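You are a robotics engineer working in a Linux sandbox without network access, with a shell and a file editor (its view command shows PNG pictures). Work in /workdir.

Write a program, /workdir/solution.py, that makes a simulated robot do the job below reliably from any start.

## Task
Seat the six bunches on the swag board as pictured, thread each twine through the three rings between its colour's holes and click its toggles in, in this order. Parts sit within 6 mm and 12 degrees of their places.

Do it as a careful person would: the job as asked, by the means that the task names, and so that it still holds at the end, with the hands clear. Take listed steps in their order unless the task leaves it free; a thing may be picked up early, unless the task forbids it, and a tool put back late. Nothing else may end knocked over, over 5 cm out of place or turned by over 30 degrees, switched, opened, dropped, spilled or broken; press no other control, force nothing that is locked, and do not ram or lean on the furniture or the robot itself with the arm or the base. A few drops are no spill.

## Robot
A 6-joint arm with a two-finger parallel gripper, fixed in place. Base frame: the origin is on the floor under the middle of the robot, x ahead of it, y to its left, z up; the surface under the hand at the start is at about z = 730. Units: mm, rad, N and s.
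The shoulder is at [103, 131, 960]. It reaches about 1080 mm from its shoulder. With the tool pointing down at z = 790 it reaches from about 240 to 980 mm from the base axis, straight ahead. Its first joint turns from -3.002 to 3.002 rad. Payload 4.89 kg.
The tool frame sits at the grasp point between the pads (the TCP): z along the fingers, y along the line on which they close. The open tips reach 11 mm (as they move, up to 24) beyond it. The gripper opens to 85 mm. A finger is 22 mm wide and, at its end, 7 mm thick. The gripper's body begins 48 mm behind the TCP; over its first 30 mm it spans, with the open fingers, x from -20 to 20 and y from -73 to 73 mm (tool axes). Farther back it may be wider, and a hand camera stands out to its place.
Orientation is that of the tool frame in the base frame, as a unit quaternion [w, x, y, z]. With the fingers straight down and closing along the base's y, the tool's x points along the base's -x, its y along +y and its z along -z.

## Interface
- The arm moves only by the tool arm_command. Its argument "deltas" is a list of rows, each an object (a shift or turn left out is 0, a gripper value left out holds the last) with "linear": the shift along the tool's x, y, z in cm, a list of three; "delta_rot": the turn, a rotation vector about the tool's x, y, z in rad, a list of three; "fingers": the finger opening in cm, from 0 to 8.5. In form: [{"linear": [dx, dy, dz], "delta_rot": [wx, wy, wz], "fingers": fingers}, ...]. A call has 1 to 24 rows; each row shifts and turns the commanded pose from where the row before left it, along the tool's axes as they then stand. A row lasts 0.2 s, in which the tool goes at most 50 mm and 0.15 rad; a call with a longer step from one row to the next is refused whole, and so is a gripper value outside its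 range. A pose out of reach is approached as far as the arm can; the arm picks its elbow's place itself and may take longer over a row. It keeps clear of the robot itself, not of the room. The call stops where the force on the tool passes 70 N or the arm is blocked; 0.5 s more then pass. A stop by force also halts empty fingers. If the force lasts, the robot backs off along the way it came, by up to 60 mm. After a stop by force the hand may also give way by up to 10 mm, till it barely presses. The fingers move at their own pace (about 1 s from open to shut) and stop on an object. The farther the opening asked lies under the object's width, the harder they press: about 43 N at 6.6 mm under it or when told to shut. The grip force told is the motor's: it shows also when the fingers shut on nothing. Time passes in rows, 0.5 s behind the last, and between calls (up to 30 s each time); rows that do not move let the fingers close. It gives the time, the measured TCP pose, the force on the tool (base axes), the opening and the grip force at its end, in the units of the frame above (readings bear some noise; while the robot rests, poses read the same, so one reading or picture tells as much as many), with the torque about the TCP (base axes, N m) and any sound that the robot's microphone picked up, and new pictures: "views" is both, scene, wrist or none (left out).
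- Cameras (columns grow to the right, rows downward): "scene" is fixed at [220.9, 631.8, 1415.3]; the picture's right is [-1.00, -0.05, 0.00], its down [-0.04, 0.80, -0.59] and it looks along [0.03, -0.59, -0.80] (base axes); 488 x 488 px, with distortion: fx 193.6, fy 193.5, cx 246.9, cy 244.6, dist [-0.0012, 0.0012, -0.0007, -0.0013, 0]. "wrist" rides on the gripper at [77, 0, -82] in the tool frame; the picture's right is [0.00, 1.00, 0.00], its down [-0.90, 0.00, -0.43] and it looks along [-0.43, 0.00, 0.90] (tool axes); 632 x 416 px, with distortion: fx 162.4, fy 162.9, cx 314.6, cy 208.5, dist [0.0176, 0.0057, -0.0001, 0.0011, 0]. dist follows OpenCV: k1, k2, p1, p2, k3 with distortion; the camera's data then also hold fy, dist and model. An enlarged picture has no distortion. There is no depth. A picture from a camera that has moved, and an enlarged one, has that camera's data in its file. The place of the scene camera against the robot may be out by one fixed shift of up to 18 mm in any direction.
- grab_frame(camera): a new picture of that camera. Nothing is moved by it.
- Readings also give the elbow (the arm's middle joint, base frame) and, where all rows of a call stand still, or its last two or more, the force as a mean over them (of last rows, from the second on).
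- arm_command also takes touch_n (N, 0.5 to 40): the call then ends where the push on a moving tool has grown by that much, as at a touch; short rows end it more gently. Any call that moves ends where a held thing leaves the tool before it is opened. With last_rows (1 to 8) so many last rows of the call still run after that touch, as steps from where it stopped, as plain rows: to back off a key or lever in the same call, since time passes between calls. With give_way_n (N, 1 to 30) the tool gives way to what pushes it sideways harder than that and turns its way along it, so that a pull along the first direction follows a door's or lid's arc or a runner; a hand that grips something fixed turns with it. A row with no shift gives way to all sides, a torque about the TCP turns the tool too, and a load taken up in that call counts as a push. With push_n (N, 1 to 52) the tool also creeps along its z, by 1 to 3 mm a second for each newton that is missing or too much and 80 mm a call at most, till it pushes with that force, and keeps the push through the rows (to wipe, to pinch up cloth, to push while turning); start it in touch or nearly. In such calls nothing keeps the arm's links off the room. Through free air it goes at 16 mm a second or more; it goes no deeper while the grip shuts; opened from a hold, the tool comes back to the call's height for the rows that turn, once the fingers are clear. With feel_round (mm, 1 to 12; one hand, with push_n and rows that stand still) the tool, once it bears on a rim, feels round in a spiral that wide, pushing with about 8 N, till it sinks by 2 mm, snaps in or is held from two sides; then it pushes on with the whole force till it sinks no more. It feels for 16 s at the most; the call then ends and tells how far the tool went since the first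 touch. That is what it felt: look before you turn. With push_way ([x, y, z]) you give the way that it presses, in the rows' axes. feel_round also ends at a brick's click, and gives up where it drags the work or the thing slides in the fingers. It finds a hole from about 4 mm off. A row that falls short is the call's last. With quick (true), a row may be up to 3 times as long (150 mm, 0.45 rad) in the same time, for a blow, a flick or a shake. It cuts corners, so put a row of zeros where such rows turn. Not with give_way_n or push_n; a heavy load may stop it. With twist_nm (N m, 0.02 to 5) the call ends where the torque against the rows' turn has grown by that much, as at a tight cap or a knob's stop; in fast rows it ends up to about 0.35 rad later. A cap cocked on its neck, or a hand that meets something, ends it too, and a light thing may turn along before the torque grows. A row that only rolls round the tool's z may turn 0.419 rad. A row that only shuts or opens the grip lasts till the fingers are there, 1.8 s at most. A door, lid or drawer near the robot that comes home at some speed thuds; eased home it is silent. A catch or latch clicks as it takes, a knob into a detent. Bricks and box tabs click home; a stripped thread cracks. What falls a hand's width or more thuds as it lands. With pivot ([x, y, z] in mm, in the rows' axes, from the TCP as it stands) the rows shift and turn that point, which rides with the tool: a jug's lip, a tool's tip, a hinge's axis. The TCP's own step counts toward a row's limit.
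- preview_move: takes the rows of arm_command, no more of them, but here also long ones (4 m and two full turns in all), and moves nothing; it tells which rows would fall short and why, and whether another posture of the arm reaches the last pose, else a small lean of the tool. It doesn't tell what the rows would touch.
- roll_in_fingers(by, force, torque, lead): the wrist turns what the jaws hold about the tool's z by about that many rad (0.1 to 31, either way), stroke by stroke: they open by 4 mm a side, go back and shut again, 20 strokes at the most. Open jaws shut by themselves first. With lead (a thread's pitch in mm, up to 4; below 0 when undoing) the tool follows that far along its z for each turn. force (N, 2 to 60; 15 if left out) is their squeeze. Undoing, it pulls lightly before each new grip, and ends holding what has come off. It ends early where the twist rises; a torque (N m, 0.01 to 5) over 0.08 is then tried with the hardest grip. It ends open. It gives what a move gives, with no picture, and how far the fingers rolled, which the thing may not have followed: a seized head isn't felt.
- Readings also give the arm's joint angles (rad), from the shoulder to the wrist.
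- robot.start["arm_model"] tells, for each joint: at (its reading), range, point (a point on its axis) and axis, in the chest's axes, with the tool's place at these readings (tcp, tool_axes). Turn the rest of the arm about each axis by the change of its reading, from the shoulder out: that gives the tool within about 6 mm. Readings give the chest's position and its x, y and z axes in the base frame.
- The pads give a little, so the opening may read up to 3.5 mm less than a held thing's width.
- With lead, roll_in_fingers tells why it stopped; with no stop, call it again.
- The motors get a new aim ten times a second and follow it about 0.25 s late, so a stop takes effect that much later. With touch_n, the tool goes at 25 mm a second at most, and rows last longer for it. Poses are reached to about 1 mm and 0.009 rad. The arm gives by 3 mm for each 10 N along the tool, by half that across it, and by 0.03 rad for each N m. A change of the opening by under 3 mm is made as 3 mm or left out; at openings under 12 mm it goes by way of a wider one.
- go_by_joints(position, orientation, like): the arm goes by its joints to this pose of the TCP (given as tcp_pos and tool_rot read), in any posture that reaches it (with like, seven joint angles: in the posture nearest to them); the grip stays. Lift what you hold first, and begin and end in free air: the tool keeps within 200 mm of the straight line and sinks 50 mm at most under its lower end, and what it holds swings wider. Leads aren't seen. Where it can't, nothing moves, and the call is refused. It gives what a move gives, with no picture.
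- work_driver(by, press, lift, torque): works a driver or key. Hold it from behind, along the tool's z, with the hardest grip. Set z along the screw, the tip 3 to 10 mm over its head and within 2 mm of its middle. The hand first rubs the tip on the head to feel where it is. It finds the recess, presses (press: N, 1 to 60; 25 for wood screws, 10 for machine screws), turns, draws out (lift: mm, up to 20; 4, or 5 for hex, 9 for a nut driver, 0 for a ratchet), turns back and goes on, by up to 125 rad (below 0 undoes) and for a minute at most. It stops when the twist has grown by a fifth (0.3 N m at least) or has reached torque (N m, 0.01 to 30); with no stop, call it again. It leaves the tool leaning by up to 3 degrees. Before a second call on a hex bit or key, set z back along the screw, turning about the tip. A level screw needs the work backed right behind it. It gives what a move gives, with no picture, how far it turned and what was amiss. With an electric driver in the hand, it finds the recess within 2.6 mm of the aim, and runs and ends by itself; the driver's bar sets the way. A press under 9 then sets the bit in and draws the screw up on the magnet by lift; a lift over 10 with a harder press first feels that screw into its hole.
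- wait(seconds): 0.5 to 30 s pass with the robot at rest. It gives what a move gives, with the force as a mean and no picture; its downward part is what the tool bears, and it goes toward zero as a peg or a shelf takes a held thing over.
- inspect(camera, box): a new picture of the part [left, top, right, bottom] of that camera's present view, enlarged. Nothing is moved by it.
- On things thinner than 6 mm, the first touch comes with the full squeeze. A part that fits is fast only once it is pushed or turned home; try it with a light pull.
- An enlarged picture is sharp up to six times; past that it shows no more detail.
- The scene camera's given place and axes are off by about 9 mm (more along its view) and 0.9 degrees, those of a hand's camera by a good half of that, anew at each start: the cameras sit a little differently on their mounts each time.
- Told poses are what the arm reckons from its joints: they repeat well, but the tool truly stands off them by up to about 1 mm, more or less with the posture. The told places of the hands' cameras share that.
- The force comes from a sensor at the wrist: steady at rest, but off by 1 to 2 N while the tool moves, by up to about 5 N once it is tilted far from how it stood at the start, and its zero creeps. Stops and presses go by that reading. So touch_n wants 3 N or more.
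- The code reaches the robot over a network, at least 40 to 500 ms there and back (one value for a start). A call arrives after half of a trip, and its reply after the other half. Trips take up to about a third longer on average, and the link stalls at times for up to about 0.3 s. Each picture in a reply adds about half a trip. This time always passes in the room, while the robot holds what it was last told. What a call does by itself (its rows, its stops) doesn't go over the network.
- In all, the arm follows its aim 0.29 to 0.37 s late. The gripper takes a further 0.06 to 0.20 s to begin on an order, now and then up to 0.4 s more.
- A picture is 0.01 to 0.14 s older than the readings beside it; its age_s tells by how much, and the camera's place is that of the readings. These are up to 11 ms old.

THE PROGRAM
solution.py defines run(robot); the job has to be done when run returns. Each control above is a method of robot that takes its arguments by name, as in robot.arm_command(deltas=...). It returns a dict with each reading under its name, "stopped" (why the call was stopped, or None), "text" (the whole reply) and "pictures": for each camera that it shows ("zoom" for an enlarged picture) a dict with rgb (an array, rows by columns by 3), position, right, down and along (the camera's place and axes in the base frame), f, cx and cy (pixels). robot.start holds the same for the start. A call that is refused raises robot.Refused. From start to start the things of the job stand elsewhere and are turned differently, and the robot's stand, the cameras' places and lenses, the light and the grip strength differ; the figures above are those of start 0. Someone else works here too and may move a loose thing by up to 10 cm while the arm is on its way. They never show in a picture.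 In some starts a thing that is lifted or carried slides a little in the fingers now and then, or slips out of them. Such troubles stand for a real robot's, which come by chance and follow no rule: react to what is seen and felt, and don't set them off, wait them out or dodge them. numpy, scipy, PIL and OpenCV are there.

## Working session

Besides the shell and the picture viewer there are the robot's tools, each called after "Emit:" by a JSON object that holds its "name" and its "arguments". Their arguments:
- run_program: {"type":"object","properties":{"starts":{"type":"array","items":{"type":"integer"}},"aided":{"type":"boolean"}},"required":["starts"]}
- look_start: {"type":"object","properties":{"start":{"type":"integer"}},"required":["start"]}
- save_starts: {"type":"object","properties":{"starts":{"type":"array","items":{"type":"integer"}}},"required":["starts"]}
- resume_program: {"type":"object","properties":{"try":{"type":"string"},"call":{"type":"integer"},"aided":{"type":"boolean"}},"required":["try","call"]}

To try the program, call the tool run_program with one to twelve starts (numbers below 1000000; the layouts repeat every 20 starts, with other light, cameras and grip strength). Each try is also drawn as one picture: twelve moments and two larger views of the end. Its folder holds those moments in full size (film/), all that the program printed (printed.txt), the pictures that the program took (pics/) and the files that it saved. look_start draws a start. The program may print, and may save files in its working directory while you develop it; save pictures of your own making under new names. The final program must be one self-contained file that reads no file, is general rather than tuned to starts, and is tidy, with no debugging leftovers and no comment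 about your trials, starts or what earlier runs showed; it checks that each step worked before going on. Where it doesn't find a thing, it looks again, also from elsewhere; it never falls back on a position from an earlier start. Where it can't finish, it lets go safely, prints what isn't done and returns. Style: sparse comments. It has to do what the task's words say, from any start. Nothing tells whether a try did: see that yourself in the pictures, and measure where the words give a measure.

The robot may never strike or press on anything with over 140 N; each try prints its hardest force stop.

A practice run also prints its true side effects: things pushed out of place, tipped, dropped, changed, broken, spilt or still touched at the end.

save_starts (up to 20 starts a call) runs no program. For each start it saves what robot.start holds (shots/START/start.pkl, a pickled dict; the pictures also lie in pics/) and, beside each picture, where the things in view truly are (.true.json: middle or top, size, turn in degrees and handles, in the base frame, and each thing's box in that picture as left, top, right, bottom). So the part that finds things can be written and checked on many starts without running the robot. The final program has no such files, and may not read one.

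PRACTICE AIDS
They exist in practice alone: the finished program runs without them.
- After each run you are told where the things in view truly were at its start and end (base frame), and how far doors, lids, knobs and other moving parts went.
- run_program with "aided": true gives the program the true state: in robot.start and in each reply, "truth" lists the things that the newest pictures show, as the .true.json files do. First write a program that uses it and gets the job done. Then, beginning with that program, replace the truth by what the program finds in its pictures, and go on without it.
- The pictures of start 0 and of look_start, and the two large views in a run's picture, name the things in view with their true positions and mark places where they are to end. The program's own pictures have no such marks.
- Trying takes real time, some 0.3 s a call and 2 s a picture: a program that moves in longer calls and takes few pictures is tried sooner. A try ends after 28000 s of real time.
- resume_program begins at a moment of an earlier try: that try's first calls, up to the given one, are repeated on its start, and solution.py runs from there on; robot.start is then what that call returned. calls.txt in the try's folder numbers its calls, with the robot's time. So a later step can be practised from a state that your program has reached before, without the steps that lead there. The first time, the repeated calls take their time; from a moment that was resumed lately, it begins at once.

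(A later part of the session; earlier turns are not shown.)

Emit:
{"name": "run_program", "arguments": {"starts": [222,225,227,231,233,234,239,221,224,228], "aided": true}}

```text
start 222: the program ran to its end; ended at 1607 s after 1109 calls; force stops 0; side effects: none; picture: runs/066_start222/film.png
truly, at the start (base frame, mm): ringed willow bunch middle [433.0, -472.0, 759.0], turned 45.0 degrees; ringed bud bunch middle [582.0, -324.0, 759.0], turned 45.0 degrees; ringed berry bunch middle [285.0, -621.0, 759.0], turned 45.0 degrees; ringed fern bunch middle [656.0, -249.0, 759.0], turned 45.0 degrees; ringed heather bunch middle [359.0, -546.0, 759.0], turned 45.0 degrees; ringed eucalyptus bunch middle [508.0, -398.0, 759.0], turned 45.0 degrees; red twine middle [145.0, -626.0, 743.0]; red toggle middle [227.0, -739.0, 747.0], turned 45.0 degrees; red toggle middle [258.0, -708.0, 747.0], turned 45.0 degrees; blue twine middle [661.0, -110.0, 743.0]; blue toggle middle [775.0, -192.0, 747.0], turned 45.0 degrees; blue toggle middle [743.0, -223.0, 747.0], turned 45.0 degrees; swag board middle [403.0, -368.0, 743.0], turned 45.0 degrees
truly, at the end (base frame, mm): ringed willow bunch middle [156.0, -509.0, 759.0], turned 45.0 degrees; ringed bud bunch middle [219.0, -446.0, 759.0], turned 45.0 degrees; ringed berry bunch middle [282.0, -382.0, 759.0], turned 45.0 degrees; ringed fern bunch middle [417.0, -247.0, 759.0], turned 45.0 degrees; ringed heather bunch middle [481.0, -184.0, 759.0], turned 46.0 degrees; ringed eucalyptus bunch middle [544.0, -120.0, 759.0], turned 45.0 degrees; red twine middle [175.0, -408.0, 755.0]; red toggle middle [47.0, -499.0, 767.0], turned 150.0 degrees; red toggle middle [271.0, -275.0, 767.0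], turned -129.0 degrees; blue twine middle [443.0, -141.0, 754.0]; blue toggle middle [535.0, -11.0, 767.0], turned -74.0 degrees; blue toggle middle [310.0, -235.0, 767.0], turned -106.0 degrees; swag board middle [403.0, -368.0, 743.0], turned 45.0 degrees; swag leaflet middle [736.0, -586.0, 863.0], turned -144.0 degrees
Done: six bunches seated, two twines threaded, four toggles in.

start 225: the program ran to its end; ended at 1436 s after 1094 calls; force stops 0; side effects: none; picture: runs/066_start225/film.png
truly, at the start (base frame, mm): ringed willow bunch middle [504.0, -472.0, 759.0], turned 45.0 degrees; ringed bud bunch middle [653.0, -323.0, 759.0], turned 45.0 degrees; ringed berry bunch middle [356.0, -620.0, 759.0], turned 45.0 degrees; ringed fern bunch middle [727.0, -249.0, 759.0], turned 45.0 degrees; ringed heather bunch middle [430.0, -546.0, 759.0], turned 45.0 degrees; ringed eucalyptus bunch middle [578.0, -398.0, 759.0], turned 45.0 degrees; red twine middle [216.0, -626.0, 743.0]; red toggle middle [298.0, -739.0, 747.0], turned 45.0 degrees; red toggle middle [329.0, -708.0, 747.0], turned 45.0 degrees; blue twine middle [732.0, -109.0, 743.0]; blue toggle middle [845.0, -192.0, 747.0], turned 45.0 degrees; blue toggle middle [814.0, -223.0, 747.0], turned 45.0 degrees; swag board middle [474.0, -368.0, 743.0], turned 45.0 degrees
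truly, at the end (base frame, mm): ringed willow bunch middle [226.0, -508.0, 759.0], turned 45.0 degrees; ringed bud bunch middle [290.0, -445.0, 759.0], turned 45.0 degrees; ringed berry bunch middle [354.0, -381.0, 759.0], turned 45.0 degrees; ringed fern bunch middle [488.0, -247.0, 759.0], turned 46.0 degrees; ringed heather bunch middle [552.0, -183.0, 759.0], turned 45.0 degrees; ringed eucalyptus bunch middle [616.0, -120.0, 759.0], turned 45.0 degrees; red twine middle [228.0, -431.0, 756.0]; red toggle middle [118.0, -499.0, 767.0], turned 174.0 degrees; red toggle middle [342.0, -275.0, 767.0], turned 171.0 degrees; blue twine middle [515.0, -140.0, 755.0]; blue toggle middle [605.0, -11.0, 767.0], turned -135.0 degrees; blue toggle middle [381.0, -235.0, 767.0], turned -15.0 degrees; swag board middle [474.0, -367.0, 743.0], turned 45.0 degrees
Done: six bunches seated, two twines threaded, four toggles in.

start 227: the program ran to its end; ended at 2537 s after 1506 calls; force stops 0; side effects: none; picture: runs/066_start227/film.png
truly, at the start (base frame, mm): ringed willow bunch middle [504.0, -472.0, 759.0], turned 45.0 degrees; ringed bud bunch middle [653.0, -323.0, 759.0], turned 45.0 degrees; ringed berry bunch middle [356.0, -620.0, 759.0], turned 45.0 degrees; ringed fern bunch middle [727.0, -249.0, 759.0], turned 45.0 degrees; ringed heather bunch middle [430.0, -546.0, 759.0], turned 45.0 degrees; ringed eucalyptus bunch middle [578.0, -398.0, 759.0], turned 45.0 degrees; red twine middle [216.0, -626.0, 743.0]; red toggle middle [329.0, -708.0, 747.0], turned 45.0 degrees; blue twine middle [732.0, -109.0, 743.0]; blue toggle middle [845.0, -192.0, 747.0], turned 45.0 degrees; blue toggle middle [814.0, -223.0, 747.0],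 turned 45.0 degrees; swag board middle [474.0, -368.0, 743.0], turned 45.0 degrees
truly, at the end (base frame, mm): ringed willow bunch middle [227.0, -509.0, 759.0], turned 45.0 degrees; ringed bud bunch middle [289.0, -444.0, 759.0], turned 45.0 degrees; ringed berry bunch middle [353.0, -381.0, 759.0], turned 45.0 degrees; ringed fern bunch middle [488.0, -246.0, 759.0], turned 45.0 degrees; ringed heather bunch middle [552.0, -183.0, 759.0], turned 45.0 degrees; ringed eucalyptus bunch middle [615.0, -121.0, 759.0], turned 45.0 degrees; red twine middle [251.0, -407.0, 756.0]; red toggle middle [118.0, -499.0, 767.0], turned -126.0 degrees; red toggle middle [342.0, -275.0, 767.0], turned -100.0 degrees; blue twine middle [517.0, -142.0, 755.0]; blue toggle middle [605.0, -11.0, 767.0], turned -133.0 degrees; blue toggle middle [382.0, -235.0, 767.0], turned 15.0 degrees; swag board middle [474.0, -368.0, 743.0], turned 45.0 degrees
Done: six bunches seated, two twines threaded, four toggles in.

start 231: the program ran to its end; ended at 1477 s after 932 calls; force stops 0; side effects: none; picture: runs/066_start231/film.png
truly, at the start (base frame, mm): ringed willow bunch middle [433.0, -472.0, 759.0], turned 45.0 degrees; ringed bud bunch middle [582.0, -323.0, 759.0], turned 45.0 degrees; ringed berry bunch middle [285.0, -621.0, 759.0], turned 45.0 degrees; ringed fern bunch middle [656.0, -249.0, 759.0], turned 45.0 degrees; ringed heather bunch middle [359.0, -546.0, 759.0], turned 45.0 degrees; ringed eucalyptus bunch middle [508.0, -398.0, 759.0], turned 45.0 degrees; red twine middle [145.0, -626.0, 743.0]; red toggle middle [228.0, -739.0, 747.0], turned 45.0 degrees; red toggle middle [259.0, -708.0, 747.0], turned 45.0 degrees; blue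 twine middle [661.0, -109.0, 743.0]; blue toggle middle [775.0, -192.0, 747.0], turned 45.0 degrees; blue toggle middle [744.0, -223.0, 747.0], turned 45.0 degrees; swag board middle [403.0, -368.0, 743.0], turned 45.0 degrees
truly, at the end (base frame, mm): ringed willow bunch middle [155.0, -508.0, 759.0], turned 45.0 degrees; ringed bud bunch middle [220.0, -445.0, 759.0], turned 45.0 degrees; ringed berry bunch middle [282.0, -379.0, 759.0], turned 45.0 degrees; ringed fern bunch middle [417.0, -246.0, 759.0], turned 45.0 degrees; ringed heather bunch middle [481.0, -183.0, 759.0], turned 45.0 degrees; ringed eucalyptus bunch middle [544.0, -120.0, 759.0], turned 45.0 degrees; red twine middle [173.0, -405.0, 754.0]; red toggle middle [271.0, -275.0, 767.0], turned 169.0 degrees; blue twine middle [467.0, -121.0, 756.0]; blue toggle middle [535.0, -11.0, 767.0], turned -90.0 degrees; blue toggle middle [311.0, -235.0, 767.0], turned -140.0 degrees; swag board middle [403.0, -368.0, 743.0], turned 45.0 degrees; swag leaflet middle [708.0, -589.0, 863.0], turned -133.0 degrees
Done: six bunches seated, two twines threaded, four toggles in.

start 233: the program ran to its end; ended at 2059 s after 1476 calls; force stops 0; side effects: none; picture: runs/066_start233/film.png
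truly, at the start (base frame, mm): ringed willow bunch middle [469.0, -437.0, 759.0], turned 45.0 degrees; ringed bud bunch middle [617.0, -288.0, 759.0], turned 45.0 degrees; ringed berry bunch middle [320.0, -585.0, 759.0], turned 45.0 degrees; ringed fern bunch middle [691.0, -214.0, 759.0], turned 45.0 degrees; ringed heather bunch middle [395.0, -511.0, 759.0], turned 45.0 degrees; ringed eucalyptus bunch middle [543.0, -362.0, 759.0], turned 45.0 degrees; red twine middle [180.0, -590.0, 743.0]; red toggle middle [263.0, -704.0, 747.0], turned 45.0 degrees; red toggle middle [294.0, -673.0, 747.0], turned 45.0 degrees; blue twine middle [696.0, -74.0, 743.0]; swag board middle [439.0, -332.0, 743.0], turned 45.0 degrees
truly, at the end (base frame, mm): ringed willow bunch middle [191.0, -474.0, 759.0], turned 45.0 degrees; ringed bud bunch middle [254.0, -410.0, 759.0], turned 45.0 degrees; ringed berry bunch middle [318.0, -346.0, 759.0], turned 44.0 degrees; ringed fern bunch middle [452.0, -211.0, 759.0], turned 45.0 degrees; ringed heather bunch middle [517.0, -148.0, 759.0], turned 45.0 degrees; ringed eucalyptus bunch middle [581.0, -85.0, 759.0], turned 45.0 degrees; red twine middle [211.0, -371.0, 755.0]; red toggle middle [306.0, -240.0, 767.0], turned -129.0 degrees; blue twine middle [478.0, -106.0, 755.0]; blue toggle middle [570.0, 24.0, 767.0], turned -133.0 degrees; blue toggle middle [346.0, -200.0, 767.0], turned 99.0 degrees; swag board middle [439.0, -332.0, 743.0], turned 45.0 degrees
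Done: six bunches seated, two twines threaded, four toggles in.

start 234: the program ran to its end; ended at 2088 s after 1263 calls; force stops 0; side effects: none; picture: runs/066_start234/film.png
truly, at the start (base frame, mm): ringed willow bunch middle [469.0, -507.0, 759.0], turned 45.0 degrees; ringed bud bunch middle [617.0, -359.0, 759.0], turned 45.0 degrees; ringed berry bunch middle [320.0, -656.0, 759.0], turned 45.0 degrees; ringed fern bunch middle [691.0, -284.0, 759.0], turned 45.0 degrees; ringed heather bunch middle [395.0, -582.0, 759.0], turned 45.0 degrees; ringed eucalyptus bunch middle [543.0, -433.0, 759.0], turned 45.0 degrees; red twine middle [180.0, -661.0, 743.0]; blue twine middle [696.0, -145.0, 743.0]; blue toggle middle [810.0, -227.0, 747.0], turned 45.0 degrees; blue toggle middle [779.0, -258.0, 747.0], turned 45.0 degrees; swag board middle [439.0, -403.0, 743.0], turned 45.0 degrees; bud posy middle [856.0, 146.0, 806.0], turned -135.0 degrees
truly, at the end (base frame, mm): ringed willow bunch middle [190.0, -544.0, 759.0], turned 45.0 degrees; ringed bud bunch middle [255.0, -481.0, 759.0], turned 44.0 degrees; ringed berry bunch middle [318.0, -417.0, 759.0], turned 45.0 degrees; ringed fern bunch middle [451.0, -282.0, 759.0], turned 45.0 degrees; ringed heather bunch middle [516.0, -219.0, 759.0], turned 45.0 degrees; ringed eucalyptus bunch middle [580.0, -156.0, 759.0], turned 45.0 degrees; red twine middle [206.0, -443.0, 754.0]; red toggle middle [82.0, -535.0, 767.0], turned 180.0 degrees; red toggle middle [306.0, -310.0, 767.0], turned -129.0 degrees; blue twine middle [475.0, -178.0, 755.0]; blue toggle middle [570.0, -46.0, 767.0], turned -135.0 degrees; blue toggle middle [346.0, -271.0, 767.0], turned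 160.0 degrees; swag board middle [439.0, -403.0, 743.0], turned 45.0 degrees
Done: six bunches seated, two twines threaded, four toggles in.

start 239: the program ran to its end; ended at 1588 s after 1121 calls; force stops 0; side effects: none; picture: runs/066_start239/film.png
truly, at the start (base frame, mm): ringed willow bunch middle [504.0, -401.0, 759.0], turned 45.0 degrees; ringed bud bunch middle [652.0, -253.0, 759.0], turned 45.0 degrees; ringed berry bunch middle [355.0, -550.0, 759.0], turned 45.0 degrees; ringed fern bunch middle [727.0, -179.0, 759.0], turned 45.0 degrees; ringed heather bunch middle [430.0, -476.0, 759.0], turned 45.0 degrees; ringed eucalyptus bunch middle [578.0, -327.0, 759.0], turned 45.0 degrees; red twine middle [216.0, -555.0, 743.0]; red toggle middle [298.0, -668.0, 747.0], turned 45.0 degrees; red toggle middle [329.0, -637.0, 747.0], turned 45.0 degrees; blue twine middle [732.0, -39.0, 743.0]; blue toggle middle [845.0, -121.0, 747.0], turned 45.0 degrees; blue toggle middle [814.0, -152.0, 747.0], turned 45.0 degrees; swag board middle [474.0, -297.0, 743.0], turned 45.0 degrees
truly, at the end (base frame, mm): ringed willow bunch middle [225.0, -438.0, 759.0], turned 45.0 degrees; ringed bud bunch middle [288.0, -374.0, 759.0], turned 44.0 degrees; ringed berry bunch middle [353.0, -311.0, 759.0], turned 45.0 degrees; ringed fern bunch middle [487.0, -177.0, 759.0], turned 45.0 degrees; ringed heather bunch middle [550.0, -112.0, 759.0], turned 45.0 degrees; ringed eucalyptus bunch middle [616.0, -50.0, 759.0], turned 46.0 degrees; red twine middle [245.0, -339.0, 755.0]; red toggle middle [117.0, -429.0, 767.0], turned 150.0 degrees; red toggle middle [341.0, -204.0, 767.0], turned -71.0 degrees; blue twine middle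 [515.0, -74.0, 757.0]; blue toggle middle [605.0, 59.0, 767.0], turned -129.0 degrees; blue toggle middle [381.0, -165.0, 767.0], turned -106.0 degrees; swag board middle [474.0, -297.0, 743.0], turned 45.0 degrees; swag leaflet middle [825.0, -484.0, 863.0], turned -117.0 degrees
Done: six bunches seated, two twines threaded, four toggles in.

start 221: the program ran to its end; ended at 2261 s after 1318 calls; force stops 0; side effects: none; picture: runs/066_start221/film.png
truly, at the start (base frame, mm): ringed willow bunch middle [610.0, -508.0, 759.0], turned 45.0 degrees; ringed bud bunch middle [759.0, -359.0, 759.0], turned 45.0 degrees; ringed berry bunch middle [462.0, -656.0, 759.0], turned 45.0 degrees; ringed fern bunch middle [833.0, -285.0, 759.0], turned 45.0 degrees; ringed heather bunch middle [536.0, -582.0, 759.0], turned 45.0 degrees; ringed eucalyptus bunch middle [684.0, -433.0, 759.0], turned 45.0 degrees; red twine middle [322.0, -661.0, 743.0]; red toggle middle [404.0, -775.0, 747.0], turned 45.0 degrees; red toggle middle [435.0, -744.0, 747.0], turned 45.0 degrees; blue twine middle [838.0, -145.0, 743.0]; blue toggle middle [951.0, -227.0, 747.0], turned 45.0 degrees; blue toggle middle [920.0, -258.0, 747.0], turned 45.0 degrees
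truly, at the end (base frame, mm): ringed willow bunch middle [333.0, -544.0, 759.0], turned 45.0 degrees; ringed bud bunch middle [396.0, -480.0, 759.0], turned 45.0 degrees; ringed berry bunch middle [460.0, -416.0, 759.0], turned 45.0 degrees; ringed fern bunch middle [594.0, -282.0, 759.0], turned 45.0 degrees; ringed heather bunch middle [658.0, -219.0, 759.0], turned 46.0 degrees; ringed eucalyptus bunch middle [722.0, -156.0, 759.0], turned 45.0 degrees; red twine middle [354.0, -441.0, 755.0]; red toggle middle [223.0, -535.0, 767.0], turned -136.0 degrees; red toggle middle [448.0, -310.0, 767.0], turned 110.0 degrees; blue twine middle [621.0, -176.0, 754.0]; blue toggle middle [712.0, -47.0, 767.0], turned -74.0 degrees; blue toggle middle [487.0, -271.0, 767.0], turned -106.0 degrees; swag board middle [580.0, -403.0, 743.0], turned 45.0 degrees; swag leaflet middle [948.0, -596.0, 863.0], turned -129.0 degrees
Done: six bunches seated, two twines threaded, four toggles in.

start 224: the program ran to its end; ended at 1638 s after 1134 calls; force stops 0; side effects: none; picture: runs/066_start224/film.png
truly, at the start (base frame, mm): ringed willow bunch middle [610.0, -437.0, 759.0], turned 45.0 degrees; ringed bud bunch middle [759.0, -288.0, 759.0], turned 45.0 degrees; ringed berry bunch middle [462.0, -585.0, 759.0], turned 45.0 degrees; ringed fern bunch middle [833.0, -214.0, 759.0], turned 45.0 degrees; ringed heather bunch middle [536.0, -511.0, 759.0], turned 45.0 degrees; ringed eucalyptus bunch middle [684.0, -362.0, 759.0], turned 45.0 degrees; red twine middle [322.0, -590.0, 743.0]; red toggle middle [404.0, -704.0, 747.0], turned 45.0 degrees; red toggle middle [435.0, -673.0, 747.0], turned 45.0 degrees; blue twine middle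 [838.0, -74.0, 743.0]; blue toggle middle [951.0, -156.0, 747.0], turned 45.0 degrees; blue toggle middle [920.0, -187.0, 747.0], turned 45.0 degrees; swag board middle [580.0, -332.0, 743.0], turned 45.0 degrees
truly, at the end (base frame, mm): ringed willow bunch middle [333.0, -473.0, 759.0], turned 45.0 degrees; ringed bud bunch middle [396.0, -409.0, 759.0], turned 45.0 degrees; ringed berry bunch middle [459.0, -345.0, 759.0], turned 45.0 degrees; ringed fern bunch middle [594.0, -212.0, 759.0], turned 45.0 degrees; ringed heather bunch middle [658.0, -148.0, 759.0], turned 46.0 degrees; ringed eucalyptus bunch middle [721.0, -84.0, 759.0], turned 46.0 degrees; red twine middle [349.0, -371.0, 754.0]; red toggle middle [448.0, -240.0, 767.0], turned 170.0 degrees; blue twine middle [647.0, -84.0, 757.0]; blue toggle middle [712.0, 24.0, 767.0], turned -135.0 degrees; blue toggle middle [488.0, -200.0, 767.0], turned 100.0 degrees; swag board middle [580.0, -332.0, 743.0], turned 45.0 degrees
Done: six bunches seated, two twines threaded, four toggles in.

start 228: the program ran to its end; ended at 1810 s after 1291 calls; force stops 0; side effects: none; picture: runs/066_start228/film.png
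truly, at the start (base frame, mm): ringed willow bunch middle [575.0, -543.0, 759.0], turned 45.0 degrees; ringed bud bunch middle [723.0, -394.0, 759.0], turned 45.0 degrees; ringed berry bunch middle [426.0, -691.0, 759.0], turned 45.0 degrees; ringed fern bunch middle [816.0, -317.0, 759.0], turned 51.0 degrees; ringed heather bunch middle [501.0, -617.0, 759.0], turned 45.0 degrees; ringed eucalyptus bunch middle [649.0, -468.0, 759.0], turned 45.0 degrees; red twine middle [287.0, -696.0, 743.0]; red toggle middle [369.0, -810.0, 747.0], turned 45.0 degrees; red toggle middle [400.0, -779.0, 747.0], turned 45.0 degrees; blue twine middle [803.0, -180.0, 743.0]; blue toggle middle [916.0, -262.0, 747.0], turned 45.0 degrees; blue toggle middle [885.0, -293.0, 747.0], turned 45.0 degrees; swag board middle [545.0, -438.0, 743.0], turned 45.0 degrees
truly, at the end (base frame, mm): ringed willow bunch middle [296.0, -578.0, 759.0], turned 45.0 degrees; ringed bud bunch middle [361.0, -515.0, 759.0], turned 45.0 degrees; ringed berry bunch middle [423.0, -452.0, 759.0], turned 44.0 degrees; ringed fern bunch middle [559.0, -317.0, 759.0], turned 45.0 degrees; ringed heather bunch middle [622.0, -254.0, 759.0], turned 45.0 degrees; ringed eucalyptus bunch middle [686.0, -191.0, 759.0], turned 45.0 degrees; red twine middle [313.0, -477.0, 754.0]; red toggle middle [188.0, -570.0, 767.0], turned 140.0 degrees; red toggle middle [412.0, -346.0, 767.0], turned 115.0 degrees; blue twine middle [583.0, -213.0, 755.0]; blue toggle middle [676.0, -82.0, 767.0], turned -134.0 degrees; blue toggle middle [452.0, -306.0, 767.0], turned -22.0 degrees; swag board middle [545.0, -438.0, 743.0], turned 45.0 degrees; swag leaflet middle [880.0, -641.0, 863.0], turned -119.0 degrees
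Done: six bunches seated, two twines threaded, four toggles in.
```

```bash
cd /workdir && dev/sm 066; grep -h 'STOP None' runs/066_start*/log.txt | cut -c1-130 | head -40; cp -r src src_bak_066; echo 23 > dev/seed; dev/mk inj
```

```text
066_start221: DONE | seats 6 feed 6 draw 6 fetch 11 tow 0 roll 0 line 0 ins 4 press 0 snap 4 miss 0 drop 0 lost 0 short 0 cannot 12 cpu 167
066_start222: DONE | seats 6 feed 6 draw 7 fetch 4 tow 2 roll 1 line 1 ins 4 press 0 snap 4 miss 0 drop 0 lost 0 short 0 cannot 18 cpu 149
066_start224: DONE | seats 6 feed 6 draw 6 fetch 3 tow 0 roll 0 line 0 ins 4 press 0 snap 4 miss 0 drop 0 lost 0 short 0 cannot 22 cpu 127
066_start225: DONE | seats 7 feed 6 draw 6 fetch 5 tow 0 roll 0 line 0 ins 4 press 0 snap 4 miss 0 drop 0 lost 1 short 0 cannot 24 cpu 139
066_start227: DONE | seats 7 feed 6 draw 8 fetch 8 tow 2 roll 2 line 0 ins 5 press 0 snap 4 miss 0 drop 0 lost 0 short 3 cannot 38 cpu 171
066_start228: DONE | seats 6 feed 6 draw 6 fetch 8 tow 0 roll 0 line 0 ins 4 press 0 snap 4 miss 0 drop 0 lost 0 short 0 cannot 26 cpu 153
066_start231: DONE | seats 6 feed 6 draw 6 fetch 4 tow 0 roll 0 line 0 ins 4 press 1 snap 4 miss 0 drop 0 lost 0 short 0 cannot 19 cpu 117
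066_start233: DONE | seats 7 feed 7 draw 12 fetch 7 tow 10 roll 3 line 5 ins 4 press 1 snap 4 miss 2 drop 0 lost 2 short 1 cannot 64 cpu 217
066_start234: DONE | seats 6 feed 6 draw 6 fetch 7 tow 2 roll 1 line 1 ins 4 press 1 snap 4 miss 0 drop 0 lost 0 short 1 cannot 34 cpu 151
066_start239: DONE | seats 6 feed 6 draw 6 fetch 6 tow 0 roll 0 line 0 ins 4 press 0 snap 4 miss 0 drop 0 lost 0 short 0 cannot 20 cpu 130
#514 move [115.7 117.2  16.3] [ 90. -28.  -0.] err [2.4 2.1 2.8] F [8.9 7.6 5.7] o 0.0 STOP None 899.8
#523 move [112.3 114.8  15.8] [ 90. -28.   0.] err [1.2 3.2 2.5] F [ 6.5 11.2  5.6] o 0.0 STOP None 927.7
#781 move [  0.   0. 160.] [90.  0.  0.] err [-360.4   59.5 -115.7] F [ 2.5  2.7 -2.4] o 29.6 STOP None 1294.3
#466 move [293.2 114.6  16. ] [ 90. -28.   0.] err [1.4 1.  3.1] F [2.9 3.  7.8] o 0.0 STOP None 707.5
#858 move [-345.6  158.    72.3] [15. -0.  0.] err [ 1.  -0.6 -3.3] F [-0.1  0.4 -0.8] o 20.8 STOP None 1418.0
```

Emit:
{"name": "run_program", "arguments": {"starts": [242,245,247,251,254,249,252,255,256,240], "aided": true}}

```text
start 242: the program ran to its end; ended at 1810 s after 971 calls; force stops 0; side effects: none; picture: runs/067_start242/film.png
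truly, at the start (base frame, mm): ringed willow bunch middle [433.0, -472.0, 759.0], turned 45.0 degrees; ringed bud bunch middle [582.0, -324.0, 759.0], turned 45.0 degrees; ringed berry bunch middle [285.0, -621.0, 759.0], turned 45.0 degrees; ringed fern bunch middle [656.0, -249.0, 759.0], turned 45.0 degrees; ringed heather bunch middle [359.0, -546.0, 759.0], turned 45.0 degrees; ringed eucalyptus bunch middle [508.0, -398.0, 759.0], turned 45.0 degrees; red twine middle [145.0, -626.0, 743.0]; red toggle middle [227.0, -739.0, 747.0], turned 45.0 degrees; red toggle middle [258.0, -708.0, 747.0], turned 45.0 degrees; blue twine middle [661.0, -110.0, 743.0]; blue toggle middle [775.0, -192.0, 747.0], turned 45.0 degrees; blue toggle middle [743.0, -223.0, 747.0], turned 45.0 degrees; swag board middle [403.0, -368.0, 743.0], turned 45.0 degrees
truly, at the end (base frame, mm): ringed willow bunch middle [155.0, -509.0, 759.0], turned 45.0 degrees; ringed bud bunch middle [218.0, -446.0, 759.0], turned 45.0 degrees; ringed berry bunch middle [282.0, -382.0, 759.0], turned 45.0 degrees; ringed fern bunch middle [416.0, -248.0, 759.0], turned 45.0 degrees; ringed heather bunch middle [481.0, -185.0, 759.0], turned 43.0 degrees; ringed eucalyptus bunch middle [544.0, -120.0, 759.0], turned 45.0 degrees; red twine middle [155.0, -435.0, 756.0]; red toggle middle [47.0, -499.0, 767.0], turned 147.0 degrees; red toggle middle [271.0, -275.0, 767.0], turned 170.0 degrees; blue twine middle [469.0, -124.0, 755.0]; blue toggle middle [535.0, -12.0, 767.0], turned -133.0 degrees; blue toggle middle [311.0, -235.0, 767.0], turned -105.0 degrees; swag board middle [403.0, -368.0, 743.0], turned 45.0 degrees; swag leaflet middle [736.0, -586.0, 863.0], turned -144.0 degrees
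Done: six bunches seated, two twines threaded, four toggles in.

start 245: the program ran to its end; ended at 1404 s after 734 calls; force stops 0; side effects: none; picture: runs/067_start245/film.png
truly, at the start (base frame, mm): ringed willow bunch middle [504.0, -472.0, 759.0], turned 45.0 degrees; ringed bud bunch middle [653.0, -323.0, 759.0], turned 45.0 degrees; ringed berry bunch middle [356.0, -620.0, 759.0], turned 45.0 degrees; ringed fern bunch middle [727.0, -249.0, 759.0], turned 45.0 degrees; ringed heather bunch middle [430.0, -546.0, 759.0], turned 45.0 degrees; ringed eucalyptus bunch middle [578.0, -398.0, 759.0], turned 45.0 degrees; red twine middle [216.0, -626.0, 743.0]; red toggle middle [298.0, -739.0, 747.0], turned 45.0 degrees; red toggle middle [329.0, -708.0, 747.0], turned 45.0 degrees; blue twine middle [732.0, -109.0, 743.0]; blue toggle middle [845.0, -192.0, 747.0], turned 45.0 degrees; blue toggle middle [814.0, -223.0, 747.0], turned 45.0 degrees
truly, at the end (base frame, mm): ringed willow bunch middle [226.0, -509.0, 759.0], turned 45.0 degrees; ringed bud bunch middle [289.0, -446.0, 759.0], turned 45.0 degrees; ringed berry bunch middle [353.0, -381.0, 759.0], turned 44.0 degrees; ringed fern bunch middle [487.0, -247.0, 759.0], turned 45.0 degrees; ringed heather bunch middle [551.0, -184.0, 759.0], turned 45.0 degrees; ringed eucalyptus bunch middle [614.0, -120.0, 759.0], turned 45.0 degrees; red twine middle [222.0, -435.0, 754.0]; red toggle middle [118.0, -499.0, 767.0], turned 175.0 degrees; red toggle middle [341.0, -275.0, 767.0], turned 170.0 degrees; blue twine middle [541.0, -121.0, 756.0]; blue toggle middle [605.0, -11.0, 767.0], turned -134.0 degrees; blue toggle middle [381.0, -235.0, 767.0], turned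 -80.0 degrees; swag board middle [474.0, -368.0, 743.0], turned 45.0 degrees
Done: six bunches seated, two twines threaded, four toggles in.

start 247: the program ran to its end; ended at 1260 s after 737 calls; force stops 0; side effects: none; picture: runs/067_start247/film.png
truly, at the start (base frame, mm): ringed willow bunch middle [504.0, -472.0, 759.0], turned 45.0 degrees; ringed bud bunch middle [652.0, -324.0, 759.0], turned 45.0 degrees; ringed berry bunch middle [355.0, -621.0, 759.0], turned 45.0 degrees; ringed fern bunch middle [727.0, -249.0, 759.0], turned 45.0 degrees; ringed heather bunch middle [430.0, -546.0, 759.0], turned 45.0 degrees; ringed eucalyptus bunch middle [578.0, -398.0, 759.0], turned 45.0 degrees; red twine middle [216.0, -626.0, 743.0]; red toggle middle [298.0, -739.0, 747.0], turned 45.0 degrees; red toggle middle [329.0, -708.0, 747.0], turned 45.0 degrees; blue twine middle [732.0, -110.0, 743.0]; blue toggle middle [845.0, -192.0, 747.0], turned 45.0 degrees; blue toggle middle [814.0, -223.0, 747.0], turned 45.0 degrees; swag board middle [474.0, -368.0, 743.0], turned 45.0 degrees
truly, at the end (base frame, mm): ringed willow bunch middle [227.0, -509.0, 759.0], turned 45.0 degrees; ringed bud bunch middle [290.0, -445.0, 759.0], turned 45.0 degrees; ringed berry bunch middle [354.0, -382.0, 759.0], turned 45.0 degrees; ringed fern bunch middle [488.0, -247.0, 759.0], turned 46.0 degrees; ringed heather bunch middle [551.0, -183.0, 759.0], turned 46.0 degrees; ringed eucalyptus bunch middle [616.0, -119.0, 759.0], turned 45.0 degrees; red twine middle [221.0, -431.0, 756.0]; red toggle middle [117.0, -499.0, 767.0], turned 174.0 degrees; red toggle middle [342.0, -275.0, 767.0], turned 109.0 degrees; blue twine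 middle [541.0, -121.0, 756.0]; blue toggle middle [605.0, -11.0, 767.0], turned -76.0 degrees; blue toggle middle [381.0, -235.0, 767.0], turned -46.0 degrees; swag board middle [474.0, -368.0, 743.0], turned 45.0 degrees
Done: six bunches seated, two twines threaded, four toggles in.

start 251: the program ran to its end; ended at 2952 s after 1035 calls; force stops 0; side effects: none; picture: runs/067_start251/film.png
truly, at the start (base frame, mm): ringed willow bunch middle [433.0, -472.0, 759.0], turned 45.0 degrees; ringed bud bunch middle [582.0, -323.0, 759.0], turned 45.0 degrees; ringed berry bunch middle [285.0, -621.0, 759.0], turned 45.0 degrees; ringed fern bunch middle [656.0, -249.0, 759.0], turned 45.0 degrees; ringed heather bunch middle [359.0, -546.0, 759.0], turned 45.0 degrees; ringed eucalyptus bunch middle [508.0, -398.0, 759.0], turned 45.0 degrees; red twine middle [145.0, -626.0, 743.0]; red toggle middle [228.0, -739.0, 747.0], turned 45.0 degrees; red toggle middle [259.0, -708.0, 747.0], turned 45.0 degrees; blue twine middle [661.0, -109.0, 743.0]; blue toggle middle [775.0, -192.0, 747.0], turned 45.0 degrees; blue toggle middle [744.0, -223.0, 747.0], turned 45.0 degrees
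truly, at the end (base frame, mm): ringed willow bunch middle [156.0, -508.0, 759.0], turned 45.0 degrees; ringed bud bunch middle [219.0, -445.0, 759.0], turned 45.0 degrees; ringed berry bunch middle [283.0, -381.0, 759.0], turned 45.0 degrees; ringed fern bunch middle [417.0, -247.0, 759.0], turned 45.0 degrees; ringed heather bunch middle [480.0, -183.0, 759.0], turned 45.0 degrees; ringed eucalyptus bunch middle [544.0, -119.0, 759.0], turned 45.0 degrees; red twine middle [118.0, -603.0, 743.0]; red toggle middle [228.0, -739.0, 747.0], turned 45.0 degrees; red toggle middle [107.0, -486.0, 747.0], turned -4.0 degrees; blue twine middle [661.0, -109.0, 743.0]; blue toggle middle [775.0, -192.0, 747.0], turned 45.0 degrees; blue toggle middle [744.0, -223.0, 747.0], turned 45.0 degrees; swag board middle [403.0, -368.0, 743.0], turned 45.0 degrees; swag leaflet middle [708.0, -589.0, 863.0], turned -133.0 degrees
Stopped: the red twine would not go through the ring of the teal bunch
Not done: thread the red twine; thread the blue twine; click in the outer red toggle; click in the inner red toggle; click in the inner blue toggle; click in the outer blue toggle

start 254: the program ran to its end; ended at 996 s after 696 calls; force stops 0; side effects: none; picture: runs/067_start254/film.png
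truly, at the start (base frame, mm): ringed willow bunch middle [469.0, -507.0, 759.0], turned 45.0 degrees; ringed bud bunch middle [617.0, -359.0, 759.0], turned 45.0 degrees; ringed berry bunch middle [320.0, -656.0, 759.0], turned 45.0 degrees; ringed fern bunch middle [691.0, -284.0, 759.0], turned 45.0 degrees; ringed heather bunch middle [395.0, -582.0, 759.0], turned 45.0 degrees; ringed eucalyptus bunch middle [543.0, -433.0, 759.0], turned 45.0 degrees; red twine middle [180.0, -661.0, 743.0]; red toggle middle [263.0, -774.0, 747.0], turned 45.0 degrees; red toggle middle [294.0, -743.0, 747.0], turned 45.0 degrees; blue twine middle [696.0, -145.0, 743.0]; blue toggle middle [810.0, -227.0, 747.0], turned 45.0 degrees; blue toggle middle [779.0, -258.0, 747.0], turned 45.0 degrees; swag board middle [439.0, -403.0, 743.0], turned 45.0 degrees
truly, at the end (base frame, mm): ringed willow bunch middle [191.0, -544.0, 759.0], turned 45.0 degrees; ringed bud bunch middle [255.0, -480.0, 759.0], turned 45.0 degrees; ringed berry bunch middle [318.0, -416.0, 759.0], turned 45.0 degrees; ringed fern bunch middle [453.0, -282.0, 759.0], turned 45.0 degrees; ringed heather bunch middle [517.0, -219.0, 759.0], turned 45.0 degrees; ringed eucalyptus bunch middle [580.0, -155.0, 759.0], turned 45.0 degrees; red twine middle [187.0, -470.0, 754.0]; red toggle middle [82.0, -535.0, 767.0], turned 173.0 degrees; red toggle middle [306.0, -310.0, 767.0], turned -132.0 degrees; blue twine middle [506.0, -156.0, 756.0]; blue toggle middle [570.0, -47.0, 767.0], turned -133.0 degrees; blue toggle middle [346.0, -271.0, 767.0], turned -46.0 degrees; swag board middle [439.0, -403.0, 743.0], turned 45.0 degrees
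Done: six bunches seated, two twines threaded, four toggles in.

start 249: the program ran to its end; ended at 1373 s after 741 calls; force stops 0; side effects: none; picture: runs/067_start249/film.png
truly, at the start (base frame, mm): ringed willow bunch middle [610.0, -507.0, 759.0], turned 45.0 degrees; ringed bud bunch middle [759.0, -359.0, 759.0], turned 45.0 degrees; ringed berry bunch middle [462.0, -656.0, 759.0], turned 45.0 degrees; ringed fern bunch middle [833.0, -284.0, 759.0], turned 45.0 degrees; ringed heather bunch middle [536.0, -582.0, 759.0], turned 45.0 degrees; ringed eucalyptus bunch middle [684.0, -433.0, 759.0], turned 45.0 degrees; red twine middle [322.0, -661.0, 743.0]; red toggle middle [404.0, -774.0, 747.0], turned 45.0 degrees; red toggle middle [435.0, -743.0, 747.0], turned 45.0 degrees; blue twine middle [838.0, -145.0, 743.0]; blue toggle middle [951.0, -227.0, 747.0], turned 45.0 degrees; blue toggle middle [920.0, -258.0, 747.0], turned 45.0 degrees; swag board middle [580.0, -403.0, 743.0], turned 45.0 degrees
truly, at the end (base frame, mm): ringed willow bunch middle [333.0, -544.0, 759.0], turned 45.0 degrees; ringed bud bunch middle [395.0, -479.0, 759.0], turned 45.0 degrees; ringed berry bunch middle [460.0, -415.0, 759.0], turned 45.0 degrees; ringed fern bunch middle [595.0, -282.0, 759.0], turned 45.0 degrees; ringed heather bunch middle [658.0, -218.0, 759.0], turned 45.0 degrees; ringed eucalyptus bunch middle [720.0, -155.0, 759.0], turned 45.0 degrees; red twine middle [330.0, -470.0, 754.0]; red toggle middle [224.0, -534.0, 767.0], turned 163.0 degrees; red toggle middle [448.0, -310.0, 767.0], turned 139.0 degrees; blue twine middle [649.0, -150.0, 755.0]; blue toggle middle [712.0, -46.0, 767.0], turned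 -163.0 degrees; blue toggle middle [488.0, -270.0, 767.0], turned 40.0 degrees; swag board middle [580.0, -403.0, 743.0], turned 45.0 degrees
Done: six bunches seated, two twines threaded, four toggles in.

start 252: the program ran to its end; ended at 1277 s after 790 calls; force stops 1, the hardest at 70 N; side effects: none; picture: runs/067_start252/film.png
truly, at the start (base frame, mm): ringed willow bunch middle [575.0, -472.0, 759.0], turned 45.0 degrees; ringed bud bunch middle [723.0, -324.0, 759.0], turned 45.0 degrees; ringed berry bunch middle [426.0, -621.0, 759.0], turned 45.0 degrees; ringed fern bunch middle [797.0, -249.0, 759.0], turned 45.0 degrees; ringed heather bunch middle [500.0, -546.0, 759.0], turned 45.0 degrees; ringed eucalyptus bunch middle [649.0, -398.0, 759.0], turned 45.0 degrees; red twine middle [286.0, -626.0, 743.0]; red toggle middle [369.0, -739.0, 747.0], turned 45.0 degrees; red toggle middle [400.0, -708.0, 747.0], turned 45.0 degrees; blue twine middle [802.0, -110.0, 743.0]; blue toggle middle [916.0, -192.0, 747.0], turned 45.0 degrees; blue toggle middle [885.0, -223.0, 747.0], turned 45.0 degrees; swag board middle [544.0, -368.0, 743.0], turned 45.0 degrees
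truly, at the end (base frame, mm): ringed willow bunch middle [297.0, -509.0, 759.0], turned 45.0 degrees; ringed bud bunch middle [359.0, -446.0, 759.0], turned 44.0 degrees; ringed berry bunch middle [424.0, -381.0, 759.0], turned 45.0 degrees; ringed fern bunch middle [557.0, -247.0, 759.0], turned 45.0 degrees; ringed heather bunch middle [623.0, -185.0, 759.0], turned 45.0 degrees; ringed eucalyptus bunch middle [685.0, -120.0, 759.0], turned 45.0 degrees; red twine middle [291.0, -436.0, 755.0]; red toggle middle [412.0, -275.0, 767.0], turned -70.0 degrees; blue twine middle [610.0, -123.0, 756.0]; blue toggle middle [676.0, -12.0, 767.0], turned -135.0 degrees; blue toggle middle [452.0, -235.0, 767.0], turned -76.0 degrees; swag board middle [544.0, -368.0, 743.0], turned 45.0 degrees
Done: six bunches seated, two twines threaded, four toggles in.

start 255: the program ran to its end; ended at 1202 s after 767 calls; force stops 0; side effects: none; picture: runs/067_start255/film.png
truly, at the start (base frame, mm): ringed willow bunch middle [610.0, -507.0, 759.0], turned 45.0 degrees; ringed bud bunch middle [759.0, -359.0, 759.0], turned 45.0 degrees; ringed berry bunch middle [462.0, -656.0, 759.0], turned 45.0 degrees; ringed fern bunch middle [833.0, -284.0, 759.0], turned 45.0 degrees; ringed heather bunch middle [536.0, -582.0, 759.0], turned 45.0 degrees; ringed eucalyptus bunch middle [684.0, -433.0, 759.0], turned 45.0 degrees; red twine middle [322.0, -661.0, 743.0]; red toggle middle [404.0, -774.0, 747.0], turned 45.0 degrees; red toggle middle [435.0, -743.0, 747.0], turned 45.0 degrees; blue twine middle [838.0, -145.0, 743.0]; blue toggle middle [951.0, -227.0, 747.0], turned 45.0 degrees; blue toggle middle [920.0, -258.0, 747.0], turned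 45.0 degrees; swag board middle [580.0, -403.0, 743.0], turned 45.0 degrees
truly, at the end (base frame, mm): ringed willow bunch middle [330.0, -541.0, 759.0], turned 45.0 degrees; ringed bud bunch middle [396.0, -480.0, 759.0], turned 45.0 degrees; ringed berry bunch middle [458.0, -415.0, 759.0], turned 45.0 degrees; ringed fern bunch middle [595.0, -282.0, 759.0], turned 45.0 degrees; ringed heather bunch middle [656.0, -217.0, 759.0], turned 45.0 degrees; ringed eucalyptus bunch middle [721.0, -155.0, 759.0], turned 46.0 degrees; red twine middle [331.0, -471.0, 754.0]; red toggle middle [224.0, -535.0, 767.0], turned -149.0 degrees; red toggle middle [448.0, -310.0, 767.0], turned -89.0 degrees; blue twine middle [647.0, -155.0, 757.0]; blue toggle middle [712.0, -46.0, 767.0], turned -133.0 degrees; blue toggle middle [488.0, -271.0, 767.0], turned 40.0 degrees; swag board middle [580.0, -403.0, 743.0], turned 45.0 degrees
Done: six bunches seated, two twines threaded, four toggles in.

start 256: the program ran to its end; ended at 1101 s after 681 calls; force stops 0; side effects: none; picture: runs/067_start256/film.png
truly, at the start (base frame, mm): ringed willow bunch middle [575.0, -401.0, 759.0], turned 45.0 degrees; ringed bud bunch middle [723.0, -253.0, 759.0], turned 45.0 degrees; ringed berry bunch middle [464.0, -579.0, 759.0], turned -125.0 degrees; ringed fern bunch middle [797.0, -179.0, 759.0], turned 45.0 degrees; ringed heather bunch middle [500.0, -476.0, 759.0], turned 45.0 degrees; ringed eucalyptus bunch middle [649.0, -327.0, 759.0], turned 45.0 degrees; red twine middle [286.0, -555.0, 743.0]; red toggle middle [369.0, -668.0, 747.0], turned 45.0 degrees; red toggle middle [400.0, -637.0, 747.0], turned 45.0 degrees; blue twine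 middle [802.0, -39.0, 743.0]; blue toggle middle [916.0, -121.0, 747.0], turned 45.0 degrees; blue toggle middle [885.0, -152.0, 747.0], turned 45.0 degrees
truly, at the end (base frame, mm): ringed willow bunch middle [297.0, -438.0, 759.0], turned 45.0 degrees; ringed bud bunch middle [361.0, -374.0, 759.0], turned 45.0 degrees; ringed berry bunch middle [423.0, -308.0, 759.0], turned 45.0 degrees; ringed fern bunch middle [558.0, -175.0, 759.0], turned 45.0 degrees; ringed heather bunch middle [620.0, -110.0, 759.0], turned 46.0 degrees; ringed eucalyptus bunch middle [686.0, -49.0, 759.0], turned 45.0 degrees; red twine middle [290.0, -363.0, 756.0]; red toggle middle [188.0, -429.0, 767.0], turned 174.0 degrees; red toggle middle [412.0, -204.0, 767.0], turned 170.0 degrees; blue twine middle [612.0, -49.0, 756.0]; blue toggle middle [676.0, 59.0, 767.0], turned -132.0 degrees; blue toggle middle [452.0, -165.0, 767.0], turned -45.0 degrees; swag board middle [544.0, -297.0, 743.0], turned 45.0 degrees
Done: six bunches seated, two twines threaded, four toggles in.

start 240: the program ran to its end; ended at 1046 s after 650 calls; force stops 0; side effects: none; picture: runs/067_start240/film.png
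truly, at the start (base frame, mm): ringed willow bunch middle [539.0, -366.0, 759.0], turned 45.0 degrees; ringed bud bunch middle [688.0, -217.0, 759.0], turned 45.0 degrees; ringed berry bunch middle [391.0, -514.0, 759.0], turned 45.0 degrees; ringed fern bunch middle [762.0, -143.0, 759.0], turned 45.0 degrees; ringed heather bunch middle [465.0, -440.0, 759.0], turned 45.0 degrees; ringed eucalyptus bunch middle [614.0, -292.0, 759.0], turned 45.0 degrees; red twine middle [251.0, -520.0, 743.0]; red toggle middle [334.0, -633.0, 747.0], turned 45.0 degrees; red toggle middle [365.0, -602.0, 747.0], turned 45.0 degrees; blue twine middle [767.0, -3.0, 743.0]; swag board middle [509.0, -261.0, 743.0], turned 45.0 degrees
truly, at the end (base frame, mm): ringed willow bunch middle [258.0, -401.0, 759.0], turned 44.0 degrees; ringed bud bunch middle [325.0, -340.0, 759.0], turned 45.0 degrees; ringed berry bunch middle [387.0, -275.0, 759.0], turned 45.0 degrees; ringed fern bunch middle [523.0, -142.0, 759.0], turned 45.0 degrees; ringed heather bunch middle [585.0, -77.0, 759.0], turned 45.0 degrees; ringed eucalyptus bunch middle [649.0, -14.0, 759.0], turned 45.0 degrees; red twine middle [255.0, -329.0, 755.0]; red toggle middle [377.0, -169.0, 767.0], turned -69.0 degrees; blue twine middle [577.0, -11.0, 755.0]; blue toggle middle [641.0, 95.0, 767.0], turned -135.0 degrees; blue toggle middle [417.0, -129.0, 767.0], turned -143.0 degrees; swag board middle [509.0, -261.0, 743.0], turned 45.0 degrees; swag leaflet middle [809.0, -484.0, 863.0], turned -146.0 degrees
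Done: six bunches seated, two twines threaded, four toggles in.
```

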